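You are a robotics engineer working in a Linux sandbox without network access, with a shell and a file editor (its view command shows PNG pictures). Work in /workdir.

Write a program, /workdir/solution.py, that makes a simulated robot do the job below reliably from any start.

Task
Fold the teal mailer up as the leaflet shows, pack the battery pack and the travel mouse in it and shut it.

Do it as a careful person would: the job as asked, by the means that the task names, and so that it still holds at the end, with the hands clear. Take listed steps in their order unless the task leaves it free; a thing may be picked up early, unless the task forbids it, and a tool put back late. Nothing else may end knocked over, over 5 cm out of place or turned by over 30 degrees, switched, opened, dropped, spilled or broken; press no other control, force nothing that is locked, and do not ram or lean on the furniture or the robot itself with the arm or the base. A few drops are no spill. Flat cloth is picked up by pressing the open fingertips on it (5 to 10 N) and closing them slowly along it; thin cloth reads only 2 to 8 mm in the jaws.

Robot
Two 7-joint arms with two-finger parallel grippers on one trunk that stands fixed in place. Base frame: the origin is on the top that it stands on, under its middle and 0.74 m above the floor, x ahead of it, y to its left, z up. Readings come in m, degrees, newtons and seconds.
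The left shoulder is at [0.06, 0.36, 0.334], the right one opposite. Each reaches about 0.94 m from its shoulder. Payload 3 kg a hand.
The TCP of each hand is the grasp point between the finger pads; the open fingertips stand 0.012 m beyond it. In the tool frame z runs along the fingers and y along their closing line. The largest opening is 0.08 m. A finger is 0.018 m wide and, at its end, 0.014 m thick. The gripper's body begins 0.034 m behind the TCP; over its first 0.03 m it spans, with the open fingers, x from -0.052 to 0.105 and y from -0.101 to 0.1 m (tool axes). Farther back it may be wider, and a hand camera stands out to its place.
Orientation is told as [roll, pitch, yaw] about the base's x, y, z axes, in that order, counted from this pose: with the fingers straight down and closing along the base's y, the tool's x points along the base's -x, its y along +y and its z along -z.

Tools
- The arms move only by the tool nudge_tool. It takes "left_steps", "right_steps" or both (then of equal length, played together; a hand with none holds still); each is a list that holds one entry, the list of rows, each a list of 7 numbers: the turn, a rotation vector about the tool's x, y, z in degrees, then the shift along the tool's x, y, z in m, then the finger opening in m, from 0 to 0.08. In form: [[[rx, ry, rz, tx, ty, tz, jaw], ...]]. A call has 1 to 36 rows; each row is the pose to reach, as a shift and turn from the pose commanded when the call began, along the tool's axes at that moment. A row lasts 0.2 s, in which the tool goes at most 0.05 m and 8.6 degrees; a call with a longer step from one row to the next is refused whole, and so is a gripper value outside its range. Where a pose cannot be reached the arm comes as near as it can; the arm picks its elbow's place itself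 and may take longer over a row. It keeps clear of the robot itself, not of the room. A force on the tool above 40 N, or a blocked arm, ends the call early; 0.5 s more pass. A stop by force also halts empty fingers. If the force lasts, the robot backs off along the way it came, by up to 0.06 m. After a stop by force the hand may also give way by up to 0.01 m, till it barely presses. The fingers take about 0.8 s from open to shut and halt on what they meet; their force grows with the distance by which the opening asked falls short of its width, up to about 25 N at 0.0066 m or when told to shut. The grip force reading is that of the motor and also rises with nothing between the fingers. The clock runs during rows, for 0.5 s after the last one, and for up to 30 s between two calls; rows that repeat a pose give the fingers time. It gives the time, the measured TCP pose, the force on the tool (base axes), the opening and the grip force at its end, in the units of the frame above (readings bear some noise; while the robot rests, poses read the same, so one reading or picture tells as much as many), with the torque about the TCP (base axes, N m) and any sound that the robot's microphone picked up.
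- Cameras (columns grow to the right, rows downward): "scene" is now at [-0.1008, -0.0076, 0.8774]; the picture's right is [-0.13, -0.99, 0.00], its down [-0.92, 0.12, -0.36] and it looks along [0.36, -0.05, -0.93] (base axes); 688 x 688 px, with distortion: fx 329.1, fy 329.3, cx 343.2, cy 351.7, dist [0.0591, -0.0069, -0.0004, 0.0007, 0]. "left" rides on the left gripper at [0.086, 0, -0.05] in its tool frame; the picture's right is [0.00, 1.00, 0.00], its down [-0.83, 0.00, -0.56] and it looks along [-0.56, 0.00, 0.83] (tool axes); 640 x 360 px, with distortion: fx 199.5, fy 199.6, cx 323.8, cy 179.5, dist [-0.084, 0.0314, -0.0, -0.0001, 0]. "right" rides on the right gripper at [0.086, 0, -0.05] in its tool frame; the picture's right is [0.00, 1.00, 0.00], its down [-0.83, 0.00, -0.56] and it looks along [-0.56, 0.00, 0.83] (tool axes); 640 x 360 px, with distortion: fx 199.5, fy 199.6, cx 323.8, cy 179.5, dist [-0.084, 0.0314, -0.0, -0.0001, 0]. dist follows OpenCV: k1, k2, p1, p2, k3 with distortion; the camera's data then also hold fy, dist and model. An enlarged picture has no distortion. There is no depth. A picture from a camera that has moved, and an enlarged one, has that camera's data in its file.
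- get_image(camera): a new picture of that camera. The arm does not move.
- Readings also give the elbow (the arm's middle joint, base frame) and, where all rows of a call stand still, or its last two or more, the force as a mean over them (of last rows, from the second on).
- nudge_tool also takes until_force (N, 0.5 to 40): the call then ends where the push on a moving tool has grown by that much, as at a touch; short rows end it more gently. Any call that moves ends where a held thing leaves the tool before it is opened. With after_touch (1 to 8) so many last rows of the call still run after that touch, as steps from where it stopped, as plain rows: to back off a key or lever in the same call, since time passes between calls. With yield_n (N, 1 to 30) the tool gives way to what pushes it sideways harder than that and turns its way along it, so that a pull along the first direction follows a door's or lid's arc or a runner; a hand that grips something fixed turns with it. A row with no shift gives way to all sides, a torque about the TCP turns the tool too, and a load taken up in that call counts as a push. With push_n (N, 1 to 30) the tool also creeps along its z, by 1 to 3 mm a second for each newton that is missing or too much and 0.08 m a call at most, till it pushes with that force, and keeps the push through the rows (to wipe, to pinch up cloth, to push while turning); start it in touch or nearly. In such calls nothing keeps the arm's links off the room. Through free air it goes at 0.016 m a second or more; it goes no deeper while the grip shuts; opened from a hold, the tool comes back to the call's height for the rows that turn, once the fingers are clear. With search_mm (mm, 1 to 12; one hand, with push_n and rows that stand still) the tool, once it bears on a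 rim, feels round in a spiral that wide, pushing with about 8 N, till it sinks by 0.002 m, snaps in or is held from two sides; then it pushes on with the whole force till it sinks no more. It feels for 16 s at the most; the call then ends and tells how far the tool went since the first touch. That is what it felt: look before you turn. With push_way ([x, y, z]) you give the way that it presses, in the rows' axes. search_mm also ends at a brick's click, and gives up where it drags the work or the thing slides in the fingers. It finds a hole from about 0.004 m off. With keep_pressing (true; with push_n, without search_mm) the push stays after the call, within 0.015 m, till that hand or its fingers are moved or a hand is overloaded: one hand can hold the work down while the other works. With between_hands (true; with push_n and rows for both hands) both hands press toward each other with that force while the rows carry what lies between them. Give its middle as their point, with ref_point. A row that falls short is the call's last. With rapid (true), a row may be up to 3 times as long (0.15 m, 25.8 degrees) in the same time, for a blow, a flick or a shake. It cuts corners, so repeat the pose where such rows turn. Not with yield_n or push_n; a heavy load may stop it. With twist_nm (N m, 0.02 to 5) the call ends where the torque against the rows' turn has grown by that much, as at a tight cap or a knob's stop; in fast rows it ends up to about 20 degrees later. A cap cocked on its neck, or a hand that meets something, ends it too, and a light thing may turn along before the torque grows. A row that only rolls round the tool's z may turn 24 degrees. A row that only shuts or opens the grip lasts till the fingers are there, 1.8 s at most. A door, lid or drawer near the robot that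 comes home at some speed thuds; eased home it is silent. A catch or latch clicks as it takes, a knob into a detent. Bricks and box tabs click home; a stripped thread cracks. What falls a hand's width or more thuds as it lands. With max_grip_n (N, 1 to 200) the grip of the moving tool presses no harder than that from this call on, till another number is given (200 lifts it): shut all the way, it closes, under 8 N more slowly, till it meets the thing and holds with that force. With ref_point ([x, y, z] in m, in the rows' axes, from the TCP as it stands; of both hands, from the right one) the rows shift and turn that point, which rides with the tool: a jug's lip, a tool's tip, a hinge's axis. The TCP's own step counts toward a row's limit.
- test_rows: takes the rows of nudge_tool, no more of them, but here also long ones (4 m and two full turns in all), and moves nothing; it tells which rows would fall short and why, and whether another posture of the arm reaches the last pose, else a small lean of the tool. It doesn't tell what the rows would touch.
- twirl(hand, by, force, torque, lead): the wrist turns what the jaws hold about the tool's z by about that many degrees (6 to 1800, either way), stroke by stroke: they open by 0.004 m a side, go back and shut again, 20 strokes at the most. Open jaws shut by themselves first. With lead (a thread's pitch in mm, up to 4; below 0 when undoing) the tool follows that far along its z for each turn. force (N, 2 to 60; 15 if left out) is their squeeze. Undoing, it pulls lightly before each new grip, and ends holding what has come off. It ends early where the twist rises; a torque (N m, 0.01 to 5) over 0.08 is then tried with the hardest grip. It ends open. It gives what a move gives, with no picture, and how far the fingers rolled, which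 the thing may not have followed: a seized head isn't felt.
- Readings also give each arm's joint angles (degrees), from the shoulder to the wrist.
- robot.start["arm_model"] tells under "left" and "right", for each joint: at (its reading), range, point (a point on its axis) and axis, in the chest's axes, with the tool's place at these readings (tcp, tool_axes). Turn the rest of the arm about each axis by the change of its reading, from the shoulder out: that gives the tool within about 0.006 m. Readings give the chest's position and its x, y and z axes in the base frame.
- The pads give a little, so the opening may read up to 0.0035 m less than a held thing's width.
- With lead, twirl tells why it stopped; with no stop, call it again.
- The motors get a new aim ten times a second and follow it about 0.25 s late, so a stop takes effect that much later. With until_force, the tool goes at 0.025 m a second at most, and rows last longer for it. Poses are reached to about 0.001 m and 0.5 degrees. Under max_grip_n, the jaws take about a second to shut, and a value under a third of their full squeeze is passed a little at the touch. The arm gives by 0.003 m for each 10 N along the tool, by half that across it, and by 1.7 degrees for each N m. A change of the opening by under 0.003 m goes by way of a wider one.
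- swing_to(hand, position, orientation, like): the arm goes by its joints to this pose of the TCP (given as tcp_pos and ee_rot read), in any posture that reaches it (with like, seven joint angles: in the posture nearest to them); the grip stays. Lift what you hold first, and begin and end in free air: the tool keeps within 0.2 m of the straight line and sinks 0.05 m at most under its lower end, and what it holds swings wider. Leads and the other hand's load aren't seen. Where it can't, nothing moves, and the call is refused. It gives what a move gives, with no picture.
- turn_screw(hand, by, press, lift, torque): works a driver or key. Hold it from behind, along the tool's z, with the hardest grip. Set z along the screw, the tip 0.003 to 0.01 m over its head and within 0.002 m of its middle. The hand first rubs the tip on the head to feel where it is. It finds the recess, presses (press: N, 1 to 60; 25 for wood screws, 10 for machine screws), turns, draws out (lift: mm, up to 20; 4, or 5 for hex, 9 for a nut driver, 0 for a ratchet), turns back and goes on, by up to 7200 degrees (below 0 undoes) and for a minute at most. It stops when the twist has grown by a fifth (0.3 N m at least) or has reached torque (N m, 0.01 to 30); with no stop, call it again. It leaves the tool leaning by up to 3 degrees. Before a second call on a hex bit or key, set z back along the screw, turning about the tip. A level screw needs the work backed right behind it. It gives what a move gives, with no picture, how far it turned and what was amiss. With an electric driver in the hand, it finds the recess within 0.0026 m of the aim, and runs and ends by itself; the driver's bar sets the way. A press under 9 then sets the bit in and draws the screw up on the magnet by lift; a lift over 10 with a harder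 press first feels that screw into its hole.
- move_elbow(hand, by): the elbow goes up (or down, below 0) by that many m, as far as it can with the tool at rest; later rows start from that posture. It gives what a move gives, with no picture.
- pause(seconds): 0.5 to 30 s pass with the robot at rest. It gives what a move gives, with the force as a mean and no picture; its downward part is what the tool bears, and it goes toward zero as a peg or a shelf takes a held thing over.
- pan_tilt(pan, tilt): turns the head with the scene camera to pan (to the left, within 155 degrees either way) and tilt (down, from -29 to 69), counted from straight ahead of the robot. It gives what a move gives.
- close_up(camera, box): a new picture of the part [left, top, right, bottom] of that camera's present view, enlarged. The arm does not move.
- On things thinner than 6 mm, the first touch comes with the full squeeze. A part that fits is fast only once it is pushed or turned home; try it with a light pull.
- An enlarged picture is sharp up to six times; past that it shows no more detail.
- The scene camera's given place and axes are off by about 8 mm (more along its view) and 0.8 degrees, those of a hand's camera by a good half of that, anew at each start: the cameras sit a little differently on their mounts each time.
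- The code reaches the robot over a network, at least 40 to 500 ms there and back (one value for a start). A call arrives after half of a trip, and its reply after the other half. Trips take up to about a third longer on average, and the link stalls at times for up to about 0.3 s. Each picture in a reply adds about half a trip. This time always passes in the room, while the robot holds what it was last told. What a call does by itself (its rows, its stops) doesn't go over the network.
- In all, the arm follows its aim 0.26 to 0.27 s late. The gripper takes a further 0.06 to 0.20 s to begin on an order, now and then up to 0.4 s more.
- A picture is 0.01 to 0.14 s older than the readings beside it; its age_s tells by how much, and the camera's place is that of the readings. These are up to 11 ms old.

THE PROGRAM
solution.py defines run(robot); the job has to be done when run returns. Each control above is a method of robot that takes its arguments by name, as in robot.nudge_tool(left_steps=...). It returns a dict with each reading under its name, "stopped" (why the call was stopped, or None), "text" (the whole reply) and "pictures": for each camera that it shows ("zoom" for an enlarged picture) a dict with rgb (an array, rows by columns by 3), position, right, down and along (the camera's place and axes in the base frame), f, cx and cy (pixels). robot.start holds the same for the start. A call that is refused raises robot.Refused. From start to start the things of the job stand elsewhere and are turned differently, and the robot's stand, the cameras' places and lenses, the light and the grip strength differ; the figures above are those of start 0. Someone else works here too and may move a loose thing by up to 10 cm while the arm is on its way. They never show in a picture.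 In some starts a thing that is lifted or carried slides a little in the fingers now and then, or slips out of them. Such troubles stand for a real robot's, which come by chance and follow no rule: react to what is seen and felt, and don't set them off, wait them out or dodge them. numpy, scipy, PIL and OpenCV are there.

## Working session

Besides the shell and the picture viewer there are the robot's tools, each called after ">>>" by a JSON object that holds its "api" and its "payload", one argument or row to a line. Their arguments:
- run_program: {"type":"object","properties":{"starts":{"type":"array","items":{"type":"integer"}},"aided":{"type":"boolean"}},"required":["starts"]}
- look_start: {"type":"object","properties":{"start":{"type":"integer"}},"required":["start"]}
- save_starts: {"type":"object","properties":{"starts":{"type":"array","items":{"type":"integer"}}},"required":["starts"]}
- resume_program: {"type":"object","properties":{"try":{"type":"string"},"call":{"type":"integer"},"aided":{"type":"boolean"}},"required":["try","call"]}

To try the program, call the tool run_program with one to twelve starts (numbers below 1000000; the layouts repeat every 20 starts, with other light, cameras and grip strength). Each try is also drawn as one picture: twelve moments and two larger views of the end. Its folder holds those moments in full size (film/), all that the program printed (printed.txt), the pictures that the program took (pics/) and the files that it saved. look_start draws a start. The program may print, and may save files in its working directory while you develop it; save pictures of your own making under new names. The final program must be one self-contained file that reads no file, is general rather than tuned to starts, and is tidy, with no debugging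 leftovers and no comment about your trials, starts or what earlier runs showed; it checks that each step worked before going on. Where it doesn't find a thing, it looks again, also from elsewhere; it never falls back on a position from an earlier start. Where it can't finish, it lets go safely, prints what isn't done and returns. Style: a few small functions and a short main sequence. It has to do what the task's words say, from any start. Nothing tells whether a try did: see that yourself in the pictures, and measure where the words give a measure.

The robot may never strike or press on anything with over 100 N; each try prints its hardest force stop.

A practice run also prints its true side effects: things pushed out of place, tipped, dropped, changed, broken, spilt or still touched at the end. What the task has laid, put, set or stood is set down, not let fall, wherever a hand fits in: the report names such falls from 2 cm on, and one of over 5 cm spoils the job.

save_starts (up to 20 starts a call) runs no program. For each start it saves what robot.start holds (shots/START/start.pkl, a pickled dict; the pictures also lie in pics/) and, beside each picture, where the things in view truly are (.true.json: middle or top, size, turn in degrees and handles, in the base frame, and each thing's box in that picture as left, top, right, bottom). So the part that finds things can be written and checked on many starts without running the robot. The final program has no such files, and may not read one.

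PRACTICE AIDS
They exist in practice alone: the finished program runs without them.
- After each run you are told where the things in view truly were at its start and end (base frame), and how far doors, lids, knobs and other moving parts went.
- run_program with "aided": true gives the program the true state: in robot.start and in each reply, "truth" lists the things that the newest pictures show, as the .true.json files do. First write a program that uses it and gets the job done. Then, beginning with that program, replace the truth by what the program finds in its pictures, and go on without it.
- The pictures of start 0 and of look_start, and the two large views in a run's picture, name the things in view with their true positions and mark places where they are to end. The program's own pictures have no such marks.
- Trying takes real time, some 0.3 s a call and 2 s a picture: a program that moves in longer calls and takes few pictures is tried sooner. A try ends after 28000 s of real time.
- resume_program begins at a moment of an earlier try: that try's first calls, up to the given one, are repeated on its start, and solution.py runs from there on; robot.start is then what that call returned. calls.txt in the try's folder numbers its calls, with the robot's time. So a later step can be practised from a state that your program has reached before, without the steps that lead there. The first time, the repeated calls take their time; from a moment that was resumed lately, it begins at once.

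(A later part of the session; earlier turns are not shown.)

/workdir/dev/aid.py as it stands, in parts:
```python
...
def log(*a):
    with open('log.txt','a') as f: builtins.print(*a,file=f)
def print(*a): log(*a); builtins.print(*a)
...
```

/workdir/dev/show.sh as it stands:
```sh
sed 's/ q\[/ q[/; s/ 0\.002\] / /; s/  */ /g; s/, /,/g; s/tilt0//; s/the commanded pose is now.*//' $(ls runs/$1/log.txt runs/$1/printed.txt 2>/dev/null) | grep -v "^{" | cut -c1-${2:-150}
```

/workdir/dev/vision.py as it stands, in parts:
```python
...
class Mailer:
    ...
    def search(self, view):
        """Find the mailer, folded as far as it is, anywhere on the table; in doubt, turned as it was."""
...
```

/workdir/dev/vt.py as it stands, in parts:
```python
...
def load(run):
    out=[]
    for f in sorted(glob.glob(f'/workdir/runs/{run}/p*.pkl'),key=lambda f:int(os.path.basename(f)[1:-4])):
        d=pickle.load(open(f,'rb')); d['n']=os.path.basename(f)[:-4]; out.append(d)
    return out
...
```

```bash
cd /workdir; grep -l TEST runs/085*/log.txt | xargs grep -H TEST; sh dev/show.sh 085_start104 150 | head -42; for s in 109 111; do echo; sh dev/show.sh 085_start$s 150 | sed -n '/== the right side/,$p' | head -36; done
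```

```text
runs/085_start104/log.txt:TEST {'ear'}
runs/085_start109/log.txt:TEST {'ear'}
runs/085_start111/log.txt:TEST {'ear'}
runs/085_start95/log.txt:TEST {'mouse'}
== finding the mailer 0.0 #0
edge 0.428 [ 321.6 -143.7 95.7]
TEST {'ear'}
== clearing the work area 29.4 #17
 find p01 battery pack 0.00 [0.199 0.054] 71 err [1.9 0.3] 0
 find p02 travel mouse 0.00 [ 0.255 -0.48 ] 185 err [0.2 0.4] -1
 find p03 battery pack 0.00 [0.199 0.054] 71 err [1.9 0.2] -0
 close battery pack 0.88 [0.2 0.055] 71 err [0.4 1.4] 0
item t=44 l p[0.2,0.0556,0.0178] d[-0.2 0.4 -1. ] F[-0.2,-0.9,0.6] g0.031 q[ 64 17 0 164 -3 -1 -41]
shifted t=49 l p[0.3846,0.2919,0.0194] d[-1.1 1.1 0.1] F[0.4,0.3,-0.3] g0.031 q[ 13 17 0 164 6 -1 -48]
 find p04 battery pack 0.00 [0.386 0.291] -56 err [1.9 1.1] -1
 find p05 travel mouse 0.00 [ 0.255 -0.48 ] 185 err [0.1 0.5] -1
== the front wall 54.5 #42
 p06 LOOK t=54 #45 [0.78] FW~1 err[-0.3 -1.3 0. ] | @[0.32,-0.143] 96
dragged t=79 l p[0.3667,-0.0594,0.0179] d[ 0. -0.4 2.1] F[-2.9,-2.6,8.7] g0.0799 q[ 51 37 -4 114 31 54 25]
 p07 LOOK t=85 #55 [0.06,0.78] FW~1 err[-0.1 -1.3 0.1] | @[0.387,-0.086] 96
grip t=97 r p[0.4769,-0.1019,0.027] d[-0.6 -0.2 1.1] F[-1.1,0.5,0.6] g0.0027 q[ 24 49 1 94 15 89 -78]
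 p08 r FW=34 @[0.388,-0.086] 96 tilt1
upright t=103 r p[0.4462,-0.1052,0.0427] d[ 0.1 -0.2 0.7] F[0.1,0.4,2.7] g0.0025 q[ 36 22 -2 143 3 16 -65]
 p09 r FW=90 @[0.39,-0.086] 96
down t=113 r p[0.2954,-0.0774,0.0431] d[-0.4 -0.8 1.1] F[-1.9,-3.1,12.7] g0.0025 q[ 83 16 -23 158 40 10 76]
 p10 LOOK t=123 #70 [0.65] FW~57 err[0.5 0.3 0.1] | FW=56 @[0.361,-0.063] -56
STOP 143.7 #76 nudge_tool stopped in row 25 (left hand): the force on the tool passed its limit at 40 N (the readings are from after the stop); 
folded t=144 r p[0.3573,-0.1048,0.044] d[0. 0. 0.] F[-0.2,-2.0,5.5] g0.0 q[ 49 19 -7 162 0 -15 8]
 p11 r FW=137 LFE=-5 RFE=-5 @[0.366,-0.061] -55
 p12 LOOK t=173 #82 [0.37,0.37] FW~81 err[1.1 0.8 0. ] | FW=80 LFE=-1 RFE=-1 @[0.371,-0.057] -54
== the ears 172.6 #82
peg t=187 r p[0.3797,-0.1245,0.0279] d[ 1.5 0.2 -0.3] F[1.1,-1.9,2.6] g0.0 q[ -20 32 47 144 -43 33 -136]
 p13 r FW=75 RFE=2 @[0.368,0.014] -41
push t=200 r p[0.5132,-0.1225,0.004] d[ 0. 0.1 -0.1] F[0.2,0.6,-0.2] g0.0 q[-12 40 32 129 -25 22 -88]
levered t=203 r p[0.5002,-0.1048,0.0208] d[ 0. -0.1 0. ] F[0.0,-0.5,0.1] g0.0 q[-12 37 35 131 -24 23 -86]
 p14 r FW=77 RIW=-2 RWT=-2 @[0.372,0.015] -39
 p15 r @[0.372,0.015] -39
 p16 LOOK t=215 #101 [0.06,0.51] RFE~1 RBE~0 err[ 0.9 0.1 -0.1] | @[0.372,0.015] -39
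STOP 235.4 #106 nudge_tool stopped in row 33 (left hand): the force on the tool passed its limit at 40 N (the readings are from after the stop) (hand 
peg t=235 r p[0.4088,-0.0481,0.0287] d[0. 0. 0.] F[0.3,-0.2,-0.5] g0.0 q[ -4 35 40 132 -31 36 -135]
 p17 r RFE=124 @[0.36,0.015] -42
push t=249 r p[0.5256,-0.0102,0.0028] d[0.1 0. 0. ] F[0.8,0.2,0.1] g0.0 q[ 5 45 28 114 -17 30 -99]
levered t=252 r p[0.5143,-0.0013,0.0198] d[ 0. -0.1 -0. ] F[0.1,-0.8,-0.2] g0.0 q[ 5 43 30 116 -17 31 -98]
 p18 r RBE=13 @[0.337,0.025] -44
 p19 r RBE=-1 @[0.337,0.025] -44
 p20 LOOK t=263 #122 [0.46,0.46] RFE~73 RBE~0 err[ 0.8 0.2 -0. ] !RFE+4 | RFE=70 @[0.337,0.025] -44

== the right side 452.2 #238
 p47 LOOK t=453 #242 [0.44,0.44] err[ 0.6 -0.2 -0.5] | RBE=85 @[0.374,0.066] -123
down t=461 l p[0.3908,0.0889,0.0424] d[0.8 1.4 0.4] F[1.0,-0.7,2.7] g0.0094 q[ 41 18 -1 149 2 12 38]
 p48 LOOK t=461 #249 [0.5] err[ 0.3 -0.3 0. ] | @[0.401,0.001] -90
SPOILT ON PURPOSE
 p49 s RBE=54 @[0.401,0.001] -90
 p50 s RBE=66 @[0.401,0.001] -90
 p51 r @[0.4,0.001] -90
 p52 r RIW=4 ROW=8 RWT=4 @[0.401,0.0] -90
up t=490 r p[0.3934,-0.1042,0.1177] d[-1.3 -0.2 -0.1] F[-0.2,-1.0,0.6] g0.0001 q[ 25 4 9 153 88 28 42]
 p53 r ROW=4 @[0.401,-0.001] -90 tilt1
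 p54 r RIW=-1 RWT=23 @[0.401,-0.001] -90
 p55 LOOK t=493 #269 [0.47,0.47] ROW~10 err[-0. -0.3 -0.4] !RWT-19 | @[0.401,-0.001] -90
refolded t=504 r p[0.4266,-0.1247,0.042] d[-0.1 -8.6 -2.2] F[2.6,-18.9,3.5] g0.08 q[ 31 23 11 141 101 0 -58]
 p56 r RBE=119 RWT=54 @[0.402,0.006] -89
 p57 s @[0.402,0.006] -89
 p58 s RBE=85 RIW=1 RWT=30 @[0.401,0.001] -90
 p59 r ROW=7 @[0.401,0.003] -90 tilt1
 p60 r @[0.401,-0.002] -90
up t=532 r p[0.3939,-0.1054,0.1184] d[-0.1 0.3 0.6] F[-0.4,-0.3,0.0] g0.0 q[ 25 4 9 153 87 28 43]
 p61 r @[0.401,-0.002] -90
 p62 r RIW=-0 @[0.401,-0.002] -90
 p63 LOOK t=535 #291 [0.5,0.5] ROW~7 err[ 0.8 -0.2 -0.2] !RIW+15 !RWT-15 | @[0.401,-0.002] -90
refolded t=545 r p[0.4261,-0.1268,0.0417] d[-0.9 -9. -2.5] F[4.4,-19.1,3.8] g0.0802 q[ 31 23 11 141 100 0 -57]
 p64 r RBE=120 RIW=-6 ROW=5 RWT=57 @[0.402,0.003] -89
 p65 s @[0.402,0.003] -89
 p66 s RBE=85 RIW=1 RWT=31 @[0.401,-0.001] -90
 p67 r ROW=10 @[0.399,-0.001] -90 tilt1
 p68 r @[0.404,-0.003] -90
up t=573 r p[0.3924,-0.1084,0.1182] d[-2. -0.9 0.4] F[-0.1,-0.3,0.0] g0.0 q[ 24 4 9 153 88 29 42]
 p69 r RIW=-0 @[0.404,-0.003] -90
 p70 r @[0.404,-0.003] -90
 p71 LOOK t=576 #313 [0.5] ROW~8 err[ 0.5 -0.5 0. ] !RIW+15 !RWT-15 | @[0.404,-0.003] -90
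refolded t=586 r p[0.4292,-0.1274,0.0428] d[-1.1 -8.9 -1.4] F[0.8,-20.1,4.3] g0.0802 q[ 31 22 11 142 97 0 -54]
 p72 r LIW=92 LWT=88 RBE=120 RIW=-7 ROW=6 RWT=56 @[0.404,0.003] -89
 p73 s @[0.404,0.003] -89

== the right side 454.4 #238
 p47 LOOK t=455 #242 [0.43,0.44] err[-0.3 -2. -0.1] | BW=84 RBE=86 @[0.372,0.067] -123
down t=463 l p[0.3885,0.0872,0.0429] d[-1.5 -0.3 0.9] F[0.1,-0.1,-0.6] g0.0092 q[ 43 18 -2 150 4 12 36]
 p48 LOOK t=463 #249 [0.48,0.48] err[-1.6 -0.3 -0.2] | @[0.4,-0.001] -90
SPOILT ON PURPOSE
 p49 s RBE=58 @[0.4,-0.001] -90
 p50 s RBE=67 @[0.4,-0.001] -90
 p51 r @[0.402,-0.001] -90
 p52 r RIW=5 ROW=7 RWT=5 @[0.401,0.0] -90
up t=493 r p[0.3933,-0.1048,0.1174] d[-0. -0.7 -0.4] F[-0.3,0.9,1.2] g0.0 q[ 24 4 10 153 88 28 43]
 p53 r ROW=4 @[0.401,-0.002] -90
 p54 r RIW=-1 RWT=24 @[0.401,-0.002] -90
 p55 LOOK t=496 #269 [0.44,0.44] ROW~14 err[-2.9 -0.8 -0.9] !RWT-23 | @[0.401,-0.002] -90
refolded t=507 r p[0.4241,-0.1248,0.0408] d[ -0.9 -10.3 -3.4] F[4.0,-20.8,4.0] g0.0798 q[ 25 24 17 140 102 -2 -60]
 p56 r RBE=119 RIW=-4 RWT=57 @[0.402,0.005] -89
 p57 s @[0.402,0.005] -89
 p58 s RBE=86 RIW=1 RWT=31 @[0.402,0.0] -90
 p59 r ROW=8 @[0.402,0.0] -90
 p60 r @[0.399,-0.001] -90
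up t=535 r p[0.3931,-0.1042,0.1172] d[ 0.6 -0.4 -0.6] F[0.1,-1.0,-0.5] g0.0001 q[ 25 4 9 153 90 28 42]
 p61 r RIW=7 ROW=61 RWT=52 @[0.399,-0.002] -90 tilt1
 p62 r RIW=1 ROW=23 RWT=31 @[0.399,-0.002] -90
 p63 LOOK t=538 #291 [0.47,0.47] ROW~25 err[-2.4 -1. -0.4] !RIW+20 !RWT-24 | @[0.399,-0.002] -90
refolded t=549 r p[0.4233,-0.1141,0.0463] d[-0.7 0.7 2.1] F[-2.7,-0.7,1.8] g0.0799 q[ 34 22 9 140 107 1 -63]
 p64 r RBE=142 RIW=9 ROW=13 RWT=90 @[0.4,-0.001] -90
 p65 s @[0.4,-0.001] -90
 p66 s RBE=86 RIW=0 RWT=48 @[0.4,-0.001] -90
 p67 r ROW=19 @[0.398,0.0] -90
 p68 r @[0.4,-0.002] -90
up t=577 r p[0.3911,-0.1039,0.1168] d[-0.2 0.4 -1. ] F[0.0,0.3,-0.1] g0.0 q[ 26 4 9 153 89 28 42]
 p69 r RIW=4 ROW=44 RWT=72 @[0.4,-0.002] -90
 p70 r RIW=-1 RWT=40 @[0.4,-0.002] -90
 p71 LOOK t=580 #313 [0.48,0.48] ROW~22 err[-1.8 -1.1 -0.4] !RIW+26 !RWT-29 | @[0.4,-0.002] -90
refolded t=591 r p[0.4251,-0.116,0.0446] d[ 0.3 -0.6 0.4] F[-1.5,-1.5,1.2] g0.0799 q[ 33 22 9 140 106 2 -63]
 p72 r RBE=143 RIW=8 ROW=13 RWT=93 @[0.401,-0.002] -90
 p73 s @[0.401,-0.002] -90
```

```bash
cd /workdir && grep -n 'STOP\|ELBOW\|TXT' runs/085_start104/log.txt | cut -c1-260; sh dev/show.sh 085_start104 150 | sed -n 43,75p | grep -v STOP; python - <<'E'
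import pickle,numpy as np
for run,ps in (('085_start104',range(10,34)),('080_start44',range(10,16)),('085_start116',range(10,17))):
  print(run)
  for p in ps:
    try: r=pickle.load(open(f'/workdir/runs/{run}/p{p}.pkl','rb'))['reply']
    except: continue
    print(p,round(r['time_s']),r['left_tcp_pos'],r['left_contact_force'],np.round(r['left_joint angles']).astype(int),r['left_elbow'])
E
```

```text
23:STOP 143.7 #76 nudge_tool stopped in row 25 (left hand): the force on the tool passed its limit at 40 N (the readings are from after the stop); the commanded pose is now the me
35:STOP 235.4 #106 nudge_tool stopped in row 33 (left hand): the force on the tool passed its limit at 40 N (the readings are from after the stop) (hand on the other arm); the comm
43:STOP 283.5 #127 nudge_tool stopped in row 33 (left hand): the force on the tool passed its limit at 43 N (the readings are from after the stop) (hand on the other arm); the comm
46:STOP 285.2 #129 nudge_tool stopped in row 4 (left hand): the force on the tool passed its limit at 51 N (the readings are from after the stop) (hand on the other arm); the comma
52:STOP 328.1 #148 nudge_tool stopped in row 33 (right hand): the force on the tool passed its limit at 47 N (the readings are from after the stop) (hand on the other arm); the com
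60:STOP 376.0 #169 nudge_tool stopped in row 27 (right hand): the force on the tool passed its limit at 43 N (the readings are from after the stop) (hand on the other arm); the com
63:STOP 378.1 #171 nudge_tool stopped in row 5 (left hand): the force on the tool passed its limit at 40 N (the readings are from after the stop); the commanded pose is now the mea
65:STOP 393.3 #180 nudge_tool stopped in row 11 (left hand): the arm was blocked (forearm on something outside); the commanded pose is now the measured one
66:TXT 393.3 the left forearm leant on something, up to 207 N
67:ELBOW 393 [0.1518, 0.4523, 0.6356] [102 -28 -59 164 -42  37 -81]
68:TXT 394.4 the left forearm leant on something, up to 13 N
peg t=284 r p[0.3855,-0.0467,0.0296] d[0. 0. 0.] F[2.2,-1.0,0.3] g0.0 q[ -8 36 44 136 -30 34 -127]
 p21 r FW=74 RFE=110 @[0.329,0.026] -47
push t=294 r p[0.491,-0.0164,0.0051] d[ 0.3 -0.3 0.1] F[1.8,-2.2,0.0] g0.0 q[ 3 42 30 122 -22 25 -89]
levered t=297 r p[0.4857,-0.0111,0.0221] d[ 0.4 -0.4 -0.1] F[2.5,-2.6,-0.8] g0.0 q[ 1 40 33 123 -20 27 -90]
 p22 r LBE=2 LOW=2 RBE=9 @[0.312,0.035] -53 tilt2
 p23 r LOW=-0 RBE=1 RWT=0 @[0.311,0.035] -53
 p24 LOOK t=309 #143 [0.53] RFE~70 RBE~2 err[ 0.9 0.6 -0. ] | RFE=70 @[0.311,0.035] -53
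peg t=328 r p[0.3465,-0.0404,0.0308] d[0. 0. 0.] F[0.0,0.6,0.0] g0.0 q[ -11 35 47 141 -33 29 -114]
 p25 r FW=72 RFE=96 @[0.3,0.036] -58
push t=342 r p[0.4572,-0.0326,0.0048] d[ 0.1 -0.1 -0.1] F[0.6,-0.5,-0.4] g0.0 q[ 2 39 30 130 -24 18 -77]
levered t=344 r p[0.4554,-0.0291,0.022] d[ 0.4 -0.2 -0.2] F[2.5,-1.5,-0.9] g0.0 q[ 0 37 33 131 -22 20 -78]
 p26 r RBE=14 RFE=67 @[0.291,0.041] -60 tilt1
 p27 r RBE=151 @[0.285,0.048] -58
 p28 LOOK t=356 #164 [0.48,0.48] RFE~66 RBE~79 err[ 0.7 0.7 -0.1] | RBE=79 @[0.285,0.048] -58
peg t=376 r p[0.3309,-0.0427,0.0304] d[0. 0. 0.] F[0.6,-1.0,-0.7] g0.0 q[ -9 32 44 149 -30 13 -80]
 p29 r RFE=80 @[0.281,0.052] -59
 p30 LOOK t=383 #176 [0.54] RFE~70 RBE~78 err[0.6 0.8 0.2] | FW=69 RFE=70 @[0.27,0.055] -65
TXT 393.3 the left forearm leant on something,up to 207 N
ELBOW 393 [0.1518,0.4523,0.6356] [102 -28 -59 164 -42 37 -81]
TXT 394.4 the left forearm leant on something,up to 13 N
Stopped: the right ears did not stay folded. Not done: the ears,the back wall and the left side,the right side,packing the battery pack and the travel
Stopped: the right ears did not stay folded. Not done: the ears,the back wall and the left side,the right side,packing the battery pack and the travel
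085_start104
10 123 [0.4198, 0.3398, 0.24] [-0.6, 0.3, 1.0] [   5  -25   -2  159   -1   46 -131] [0.0028, 0.3682, 0.6575]
11 144 [0.3087, 0.0773, 0.0156] [0.3, -0.1, 0.0] [ 48  20   0 157  -2   3 -95] [0.188, 0.2198, 0.5977]
12 173 [0.3089, 0.0771, 0.0152] [-0.2, 0.1, 1.0] [ 48  20   0 157  -2   3 -95] [0.188, 0.2198, 0.5977]
13 187 [0.3089, 0.0768, 0.0153] [-1.1, -0.2, 0.2] [ 48  20   0 157  -2   3 -95] [0.188, 0.2198, 0.5977]
14 203 [0.3089, 0.0767, 0.0154] [-1.1, -0.6, 0.6] [ 48  20   0 157  -2   3 -95] [0.188, 0.2198, 0.5977]
15 208 [0.3089, 0.0767, 0.0153] [0.4, 0.5, 0.0] [ 48  20   0 157  -2   3 -95] [0.188, 0.2198, 0.5977]
16 215 [0.3089, 0.0766, 0.0153] [1.8, -0.1, 0.0] [ 48  20   0 157  -2   3 -95] [0.188, 0.2198, 0.5977]
17 235 [0.3091, 0.0765, 0.0154] [0.4, -0.6, 1.7] [ 48  20   0 157  -3   3 -95] [0.1868, 0.2196, 0.6007]
18 252 [0.3089, 0.0765, 0.0155] [-0.6, -0.6, 1.6] [ 48  20   0 157  -3   3 -95] [0.1853, 0.2187, 0.6026]
19 257 [0.3091, 0.0764, 0.0153] [-0.3, -0.4, -0.3] [ 48  20   0 157  -3   3 -95] [0.1853, 0.2187, 0.6026]
20 263 [0.3089, 0.0763, 0.0153] [-0.4, 0.0, 1.0] [ 48  20   0 157  -3   3 -95] [0.1853, 0.2187, 0.6026]
21 284 [0.3058, 0.0765, 0.0154] [2.1, 0.5, 0.8] [ 52  20  -4 157  -5   2 -94] [0.1763, 0.2131, 0.6051]
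22 297 [0.2965, 0.0795, 0.018] [-0.9, 0.3, 1.6] [ 63  20 -12 160  -7  -3 -93] [0.1619, 0.2051, 0.604]
23 302 [0.2967, 0.0792, 0.018] [-0.1, -0.5, 2.0] [ 63  20 -12 160  -7  -3 -93] [0.1619, 0.2051, 0.604]
24 309 [0.2966, 0.0791, 0.018] [-0.6, -1.0, 1.1] [ 63  20 -12 160  -7  -3 -93] [0.1619, 0.2051, 0.604]
25 328 [0.2892, 0.0803, 0.0188] [0.5, -0.7, 3.7] [ 72  21 -19 162  -8  -6 -94] [0.1411, 0.1916, 0.6038]
26 344 [0.2879, 0.0809, 0.0183] [-1.9, 2.6, 3.7] [ 69  20 -17 161  -8  -4 -94] [0.1462, 0.197, 0.6017]
27 349 [0.289, 0.08, 0.0183] [-0.5, -0.5, 2.0] [ 69  20 -17 161  -8  -5 -94] [0.1488, 0.1981, 0.6032]
28 356 [0.2886, 0.0799, 0.0183] [-0.5, -0.4, 2.3] [ 69  20 -17 161  -8  -5 -94] [0.1488, 0.1981, 0.6032]
29 376 [0.283, 0.0833, 0.0198] [0.0, 3.4, 5.6] [ 76  21 -22 163  -8 -10 -96] [0.1368, 0.1901, 0.5995]
30 383 [0.2775, 0.0869, 0.0206] [-0.3, 0.4, 1.8] [ 78  21 -23 165  -8 -11 -97] [0.1291, 0.1864, 0.6036]
080_start44
10 154 [0.3049, 0.0773, 0.015] [-3.6, 2.3, 26.5] [ 47  20   1 157  -6   2 -92] [0.1854, 0.224, 0.6021]
11 183 [0.305, 0.0775, 0.015] [-3.1, 1.3, 24.3] [ 47  20   1 157  -6   2 -92] [0.1903, 0.2226, 0.6019]
12 201 [0.305, 0.0774, 0.015] [-3.6, 2.3, 24.9] [ 47  20   1 157  -6   2 -92] [0.1887, 0.2213, 0.6015]
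13 216 [0.3051, 0.0774, 0.015] [-2.2, 3.0, 24.5] [ 47  20   1 157  -6   2 -92] [0.1887, 0.2213, 0.6015]
14 221 [0.3051, 0.0774, 0.015] [-2.6, 1.5, 25.3] [ 47  20   1 157  -6   2 -92] [0.1887, 0.2213, 0.6015]
15 227 [0.3051, 0.0773, 0.015] [-3.8, 1.9, 25.4] [ 47  20   1 157  -6   2 -92] [0.1887, 0.2213, 0.6015]
085_start116
10 126 [0.4196, 0.3397, 0.2401] [0.8, -0.3, -0.2] [   5  -26   -2  160   -1   46 -131] [-0.0004, 0.3689, 0.6532]
11 146 [0.4195, 0.3398, 0.24] [-1.0, -0.2, -0.3] [   5  -26   -2  160   -1   46 -131] [-0.0004, 0.3689, 0.6532]
12 165 [0.3071, 0.0766, 0.0149] [-5.4, 5.2, 25.8] [ 48  20   0 157  -2   3 -95] [0.1833, 0.2179, 0.6002]
13 194 [0.3073, 0.0763, 0.0151] [-2.6, 4.5, 25.8] [ 48  20   0 157  -2   3 -95] [0.1827, 0.2214, 0.6039]
14 207 [0.3073, 0.0762, 0.0151] [-3.2, 2.8, 25.5] [ 48  20   0 157  -2   3 -95] [0.183, 0.2207, 0.5999]
15 223 [0.3074, 0.0761, 0.0151] [-2.4, 2.7, 24.9] [ 48  20   0 157  -2   3 -95] [0.1852, 0.221, 0.5994]
16 228 [0.3074, 0.0761, 0.0151] [-3.1, 3.9, 25.9] [ 48  20   0 157  -2   3 -95] [0.185, 0.2182, 0.6011]
```

View /workdir/runs/085_start104/film.png

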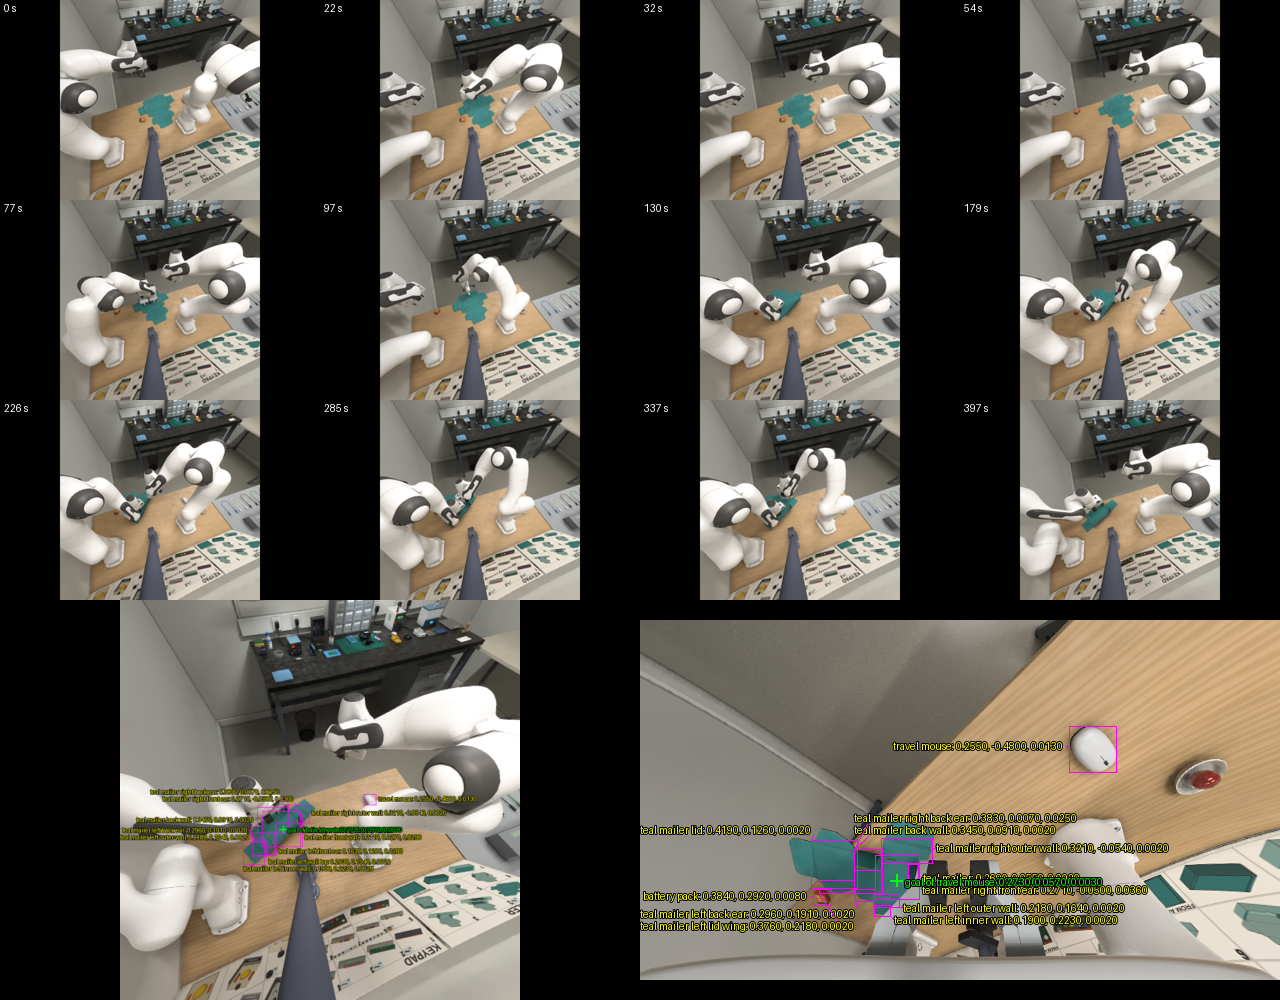

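```bash
cd /workdir && cat > dev/stops.py <<'E'
import glob,re,sys
for d in sorted(glob.glob('runs/'+sys.argv[1]+'_start*')):
    try: L=open(d+'/log.txt').read().split('\n')
    except: continue
    for i,l in enumerate(L):
        if l.startswith('STOP') and 'left the tool' not in l:
            prev=[x.split()[0] for x in L[:i] if re.match(r'\w+ t=',x)][-1:]; nxt=[x for x in L[i+1:] if re.match(r'\w+ t=',x)][:1]
            m=re.search(r'(row \d+)? ?\((\w+) hand\): (the \w+ \w+)',l)
            print(d[5:].replace('start',''),l.split()[1],m.groups() if m else l[:60],prev,'->',re.sub(r' p\[.*?\] d\[.*?\]| q\[.*','',nxt[0]) if nxt else '', 'ARM' if 'other arm' in l else '')
E
python dev/stops.py '08[0145]' | grep -v 085_104 | cut -c1-150; grep -c 'left the tool' runs/085*/log.txt | tr '\n' ' '; grep -H 'ELBOW\|leant\|REFUSED\|thud' runs/08[45]*/log.txt | cut -c1-150
```

```text
080_46 94.9 ('row 2', 'left', 'the force on') ['shifted'] -> dragged t=95 l F[0.5, 1.7, 2.3] g0.0801 
080_51 760.4 ('row 2', 'right', 'the force on') ['grip'] -> wing90 t=772 l F[0.3, 0.9, 0.3] g0.0395 
080_53 593.6 ('row 2', 'left', 'the force on') ['145'] -> jaw t=595 r F[0.0, 2.6, -0.8] g0.0245 
080_53 596.2 ('row 4', 'left', 'the force on') ['jaw'] -> jaw t=598 r F[-2.2, 2.6, 2.8] g0.0114 
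080_54 463.4 ('row 6', 'right', 'the force on') ['grip'] -> up t=471 l F[-0.8, 0.7, -0.2] g0.0001 
080_54 508.7 ('row 3', 'right', 'the force on') ['up'] -> down t=510 r F[-1.5, -1.6, 4.2] g0.0019 
080_54 650.4 ('row 4', 'right', 'the force on') ['jaw'] -> jaw t=652 l F[-0.6, -1.4, 6.3] g0.0128 
081_40 555.8 ('row 11', 'left', 'the force on') ['over'] -> 145 t=557 r F[-0.3, 1.5, 2.0] g0.0331 
081_55 671.5 ('row 7', 'left', 'the force on') ['jaw'] -> sq t=672 r F[-0.4, 0.3, 0.3] g0.0091 
081_58 953.7 ('row 3', 'left', 'the force on') ['48'] -> 113 t=954 r F[0.2, -0.5, 2.2] g0.062 
081_62 577.0 ('row 1', 'right', 'the force on') ['sq'] -> palm t=577 l F[0.4, 3.1, 2.5] g0.0088 
081_67 540.1 ('row 2', 'left', 'the force on') ['145'] -> jaw t=541 r F[-0.3, -0.3, 0.2] g0.0241 
084_40 488.1 ('row 8', 'left', 'the force on') ['jaw'] -> jaw t=489 r F[-1.4, 3.5, 3.1] g0.0113 
084_58 81.9 ('row 11', 'left', 'the force on') ['shifted'] -> dragged t=82 l F[0.9, 1.5, 3.0] g0.08 
084_83 79.0 ('row 3', 'left', 'the force on') ['shifted'] -> dragged t=79 l F[-0.3, -0.9, 0.4] g0.0799 
084_83 546.6 ('row 2', 'left', 'the force on') ['145'] -> jaw t=548 r F[0.1, 1.7, 1.4] g0.0278 
084_86 194.9 ('row 4', 'left', 'the force on') ['down'] -> folded t=207 r F[-10.8, -13.4, 13.8] g0.0 
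084_87 546.9 ('row 5', 'left', 'the force on') ['jaw'] -> jaw t=548 r F[-0.2, 3.1, 1.6] g0.01 
084_88 415.2 ('row 4', 'right', 'the force on') ['jaw'] -> jaw t=416 l F[0.7, -2.4, 8.6] g0.0088 
084_97 70.1 ('row 22', 'left', 'the force on') ['shifted'] -> dragged t=70 l F[0.7, 0.2, 1.8] g0.0799 
085_110 480.5 ('row 4', 'right', 'the force on') ['jaw'] -> jaw t=488 l F[-0.8, -0.1, 6.1] g0.0093 
085_110 591.1 ('row 2', 'left', 'the force on') ['jaw'] -> jaw t=592 r F[-1.2, 6.0, 3.9] g0.0103 
085_114 70.6 ('row 36', 'left', 'the force on') ['shifted'] -> dragged t=71 l F[0.2, 0.8, 1.0] g0.0799 
085_119 477.2 ('row 4', 'left', 'the force on') ['jaw'] -> jaw t=478 r F[-1.7, 4.4, 7.1] g0.0103 
085_88 75.5 ('row 2', 'left', 'the force on') ['shifted'] -> dragged t=76 l F[0.9, -0.2, 2.1] g0.0797 
085_88 534.8 ('row 3', 'left', 'the force on') ['jaw'] -> jaw t=536 r F[-0.6, 2.5, 4.7] g0.0103 
085_95 511.0 ('row 6', 'left', 'the force on') ['jaw'] -> jaw t=512 r F[-0.1, 1.0, 2.9] g0.0109 
runs/085_start100/log.txt:0 runs/085_start101/log.txt:1 runs/085_start104/log.txt:0 runs/085_start109/log.txt:0 runs/085_start110/log.txt:0 runs/085_start111/log.txt:0 runs/085_start114/log.txt:2 runs/085_start116/log.txt:3 runs/085_start119/log.txt:3 runs/085_start86/log.txt:4 runs/085_start88/log.txt:0 runs/085_start95/log.txt:1 runs/084_start86/log.txt:ELBOW 346 [0.2702, 0.426, 0.573] [-38  35  67 142 -42  32 -62]
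runs/085_start104/log.txt:TXT 393.3 the left forearm leant on something, up to 207 N
runs/085_start104/log.txt:ELBOW 393 [0.1518, 0.4523, 0.6356] [102 -28 -59 164 -42  37 -81]
runs/085_start104/log.txt:TXT 394.4 the left forearm leant on something, up to 13 N
runs/085_start114/log.txt:REFUSED swing_to it found no way there; nothing moved
runs/085_start114/log.txt:ELBOW 398 [0.2721, 0.4259, 0.5754] [-37  35  66 142 -41  31 -63]
runs/085_start86/log.txt:ELBOW 347 [0.274, 0.434, 0.5699] [-39  37  67 142 -43  32 -62]
runs/085_start86/log.txt:ELBOW 379 [0.2669, 0.4197, 0.5765] [-38  36  79 137 -31  48 -62]
runs/085_start95/log.txt:ELBOW 623 [0.1698, 0.4353, 0.632] [-33   9  -2 158 -10  28  -9]
runs/085_start95/log.txt:ELBOW 625 [0.197, 0.4504, 0.6117] [-33  16  -3 158 -13  22  -8]
```

```bash
cd /workdir && for s in 95 86; do sh dev/show.sh 085_start$s 130 | sed -n '/== packing/,/== the left wing/p' | grep -v 'find\|close'; done; for s in 95 86 88 100 101 110 114 116 119; do echo $s $(grep -oE '^(==|[a-z0-9]+ t=)' runs/085_start$s/log.txt | sed 's/ t=//' | grep -v 'push\|near\|levered\|palm\|over\|145\|jaw\|wing90\|eased\|twisted\|^48\|^80\|^76' | tr '\n' ' '); done
```

```text
== packing the battery pack and the travel mouse 545.0 #307
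 p67 LOOK t=545 #310 [0.68] err[ 1. -0.7 -0.2] | RBE=89 @[0.357,0.0] -90
item t=571 r p[0.3143,-0.2725,0.0216] d[-0. -0. -0.1] F[-0.6,0.8,-0.6] g0.0502 q[ 18 12 -1 166 -22 18 -3]
shifted t=574 r p[0.3663,-0.2211,0.0225] d[-0.2 0.9 0.3] F[-0.3,0.8,-0.8] g0.0502 q[ 22 17 2 155 -17 24 -7]
 p72 LOOK t=580 #343 [0.68] err[ 1. -0.3 -0.2] | @[0.357,0.0] -90
item t=594 r p[0.3647,-0.2245,0.0213] d[0.1 0.1 0. ] F[-0.2,-0.8,0.9] g0.05 q[ 25 16 -2 164 -4 -1 -20]
 p77 LOOK t=594 #365 [0.66] err[ 1.6 -1.2 0. ] | @[0.357,0.0] -90
 p78 r @[0.357,0.0] -90
in t=604 r p[0.3592,0.0203,0.0321] d[ 1.4 -0.1 -1.2] F[0.2,-1.0,-2.1] g0.05 q[ 53 25 -1 138 1 16 51]
 p79 LOOK t=614 #374 [0.69] err[ 0.7 -0.4 -0.4] | @[0.357,0.0] -90
ELBOW 623 [0.1698,0.4353,0.632] [-33 9 -2 158 -10 28 -9]
ELBOW 625 [0.197,0.4504,0.6117] [-33 16 -3 158 -13 22 -8]
item t=627 l p[0.3134,0.5481,0.0194] d[-0.4 -0.2 0.2] F[-1.0,-0.8,0.7] g0.0534 q[-33 16 -3 158 -13 22 -8]
shifted t=634 l p[0.3672,0.2222,0.0194] d[ 0.6 0.1 -0.3] F[0.5,0.1,0.1] g0.0534 q[ 1 19 20 154 -30 27 4]
 p82 LOOK t=640 #395 [0.69] err[ 0.6 -0.5 -0.4] | @[0.357,0.0] -90
item t=654 l p[0.3646,0.2238,0.0186] d[ 0.3 -0. -0.2] F[0.5,-0.3,1.3] g0.0311 q[ 24 17 0 164 0 -1 68]
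 p85 LOOK t=654 #410 [0.64] err[ 0.3 -1.2 -0.6] | @[0.357,0.0] -90
 p86 l @[0.357,0.0] -90
in t=663 l p[0.3578,-0.0336,0.0339] d[0. 0. 0.] F[-0.4,1.1,-0.5] g0.0311 q[ 34 27 15 136 -21 19 68]
 p87 LOOK t=673 #419 [0.69] err[ 1.2 -0.4 -0.2] | @[0.357,0.0] -90
== the left wing 673.4 #420
== packing the battery pack and the travel mouse 664.9 #351
 p73 LOOK t=665 #354 [0.65] err[ 1. -0.2 -0.4] | LBE=89 @[0.399,0.001] -90
item t=682 r p[0.3954,-0.3821,0.0219] d[ 0.9 -0.6 0.6] F[0.3,0.6,0.0] g0.0498 q[ -4 16 0 164 -3 0 82]
 p77 LOOK t=682 #373 [0.66] err[ 1.2 -0.3 -0.5] | @[0.399,0.001] -90
 p78 r @[0.399,0.001] -90
in t=693 r p[0.4007,0.0219,0.0329] d[-0.2 0.2 -0.4] F[0.0,0.3,0.2] g0.0498 q[ 22 30 22 132 -30 22 71]
 p79 LOOK t=703 #382 [0.66] err[ 1.3 -0. -0.4] | @[0.399,0.001] -90
item t=718 r p[0.2823,-0.4566,0.0188] d[-0.5 -0.2 -0.3] F[0.6,0.9,0.1] g0.0535 q[-26 12 3 168 25 20 2]
STOP 719.9 #396 nudge_tool stopped in row 8 (right hand): the held thing left the tool; 
shifted t=720 r p[0.3447,-0.3941,0.0331] d[0. 0. 0.] F[0.0,0.0,0.1] g0.0 q[-16 11 7 162 15 26 10]
 p82 LOOK t=727 #402 [0.66] err[ 1.1 -0.1 -0.4] | @[0.399,0.001] -90
item t=741 r p[0.2973,-0.4466,0.0191] d[ 0.2 0.2 -0.1] F[0.0,0.5,0.8] g0.0533 q[-21 12 3 168 26 15 3]
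STOP 743.9 #415 nudge_tool stopped in row 13 (right hand): the held thing left the tool; 
shifted t=744 r p[0.3699,-0.3226,0.0323] d[0. 0. 0.] F[-0.4,-0.3,-0.5] g0.0 q[ -4 13 10 160 12 23 14]
 p85 LOOK t=751 #421 [0.67] err[ 1.2 -0.1 -0.4] | @[0.399,0.001] -90
item t=765 r p[0.3486,-0.3894,0.0195] d[-0.1 -0.8 0.3] F[-0.6,-0.2,0.0] g0.0532 q[-11 14 5 163 19 19 8]
shifted t=770 r p[0.3677,-0.2249,0.0193] d[ 0.1 -0.2 -0.4] F[0.3,0.3,1.8] g0.0532 q[ 8 18 13 155 6 22 17]
 p88 LOOK t=778 #441 [0.66] err[ 1.2 -0.1 -0.3] | @[0.399,0.001] -90
item t=790 r p[0.3632,-0.224,0.0192] d[-0.7 -0.4 0.4] F[0.0,-0.1,-0.3] g0.0314 q[ 23 17 0 164 -1 -1 -63]
 p91 LOOK t=790 #456 [0.66] err[ 1.5 -0.3 -0.4] | @[0.399,0.001] -90
 p92 r @[0.399,0.001] -90
in t=800 r p[0.3996,-0.0344,0.0311] d[-0.9 -0.9 0.3] F[0.1,0.3,-0.1] g0.0314 q[ 57 25 -10 141 18 15 31]
 p93 LOOK t=810 #465 [0.67] err[ 1. -0.1 -0.5] | @[0.399,0.001] -90
== the left wing 810.3 #466
95 == == item shifted == dragged dragged grip upright down folded == peg grip down peg == grip up lifted lid ear3 90 sq seat seat == down up top 90 sq seat seat == item shifted item in item shifted item in == grip wing170 == grip tuck wing170 == hold 113 90
86 == == item shifted == dragged dragged lifted folded grip down folded == peg lifted grip down peg lifted == grip up down grip back lid ear3 90 sq seat seat == down up top 90 sq seat seat == item in item shifted item shifted item shifted item in == grip wing170 == grip tuck wing170 == hold 113 90
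88 == == item shifted == dragged dragged grip upright down folded == peg grip down peg == grip up lifted lid ear3 90 sq seat seat == down up top 90 sq seat seat == item in item shifted item in == grip wing170 == grip tuck wing170 == hold 113 90
100 == == == dragged dragged grip upright down folded == peg grip down peg == grip up lifted lid ear3 90 sq seat seat == down up top 90 sq seat seat == item shifted item in item shifted item in == grip wing170 == grip tuck wing170 == hold 113 90
101 == == item shifted == dragged grip upright down folded == peg grip down peg == grip up lifted lid ear3 90 sq seat seat == down up top 90 sq seat seat == item in item shifted item in == grip wing170 == grip tuck wing170 == hold 113 90
110 == == item shifted == dragged dragged grip upright down folded == peg grip down peg == grip up lifted lid ear3 90 sq seat seat == down up top 90 sq seat seat == item in item shifted item in == grip wing170 == grip tuck wing170 == hold 113 90
114 == == item shifted == dragged dragged dragged lifted folded lifted folded grip down folded == peg lifted grip down peg lifted lifted == grip up down grip back lid ear3 90 sq seat seat == down up top 90 sq seat seat == item shifted item in item in == grip wing170 == grip tuck wing170 == hold 113 90
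116 == == item shifted == dragged dragged grip upright down folded == peg grip down grip down peg == grip up lifted lid ear3 90 sq seat seat == down up top 90 sq seat seat == item in item shifted item in == grip wing170 == grip tuck wing170 == hold 113 90
119 == == item shifted == dragged grip upright down folded == peg grip down peg == grip up lifted lid ear3 90 sq seat seat == down up top 90 sq seat seat == item item in item shifted item in == grip wing170 == grip tuck wing170 == hold 113 90
```

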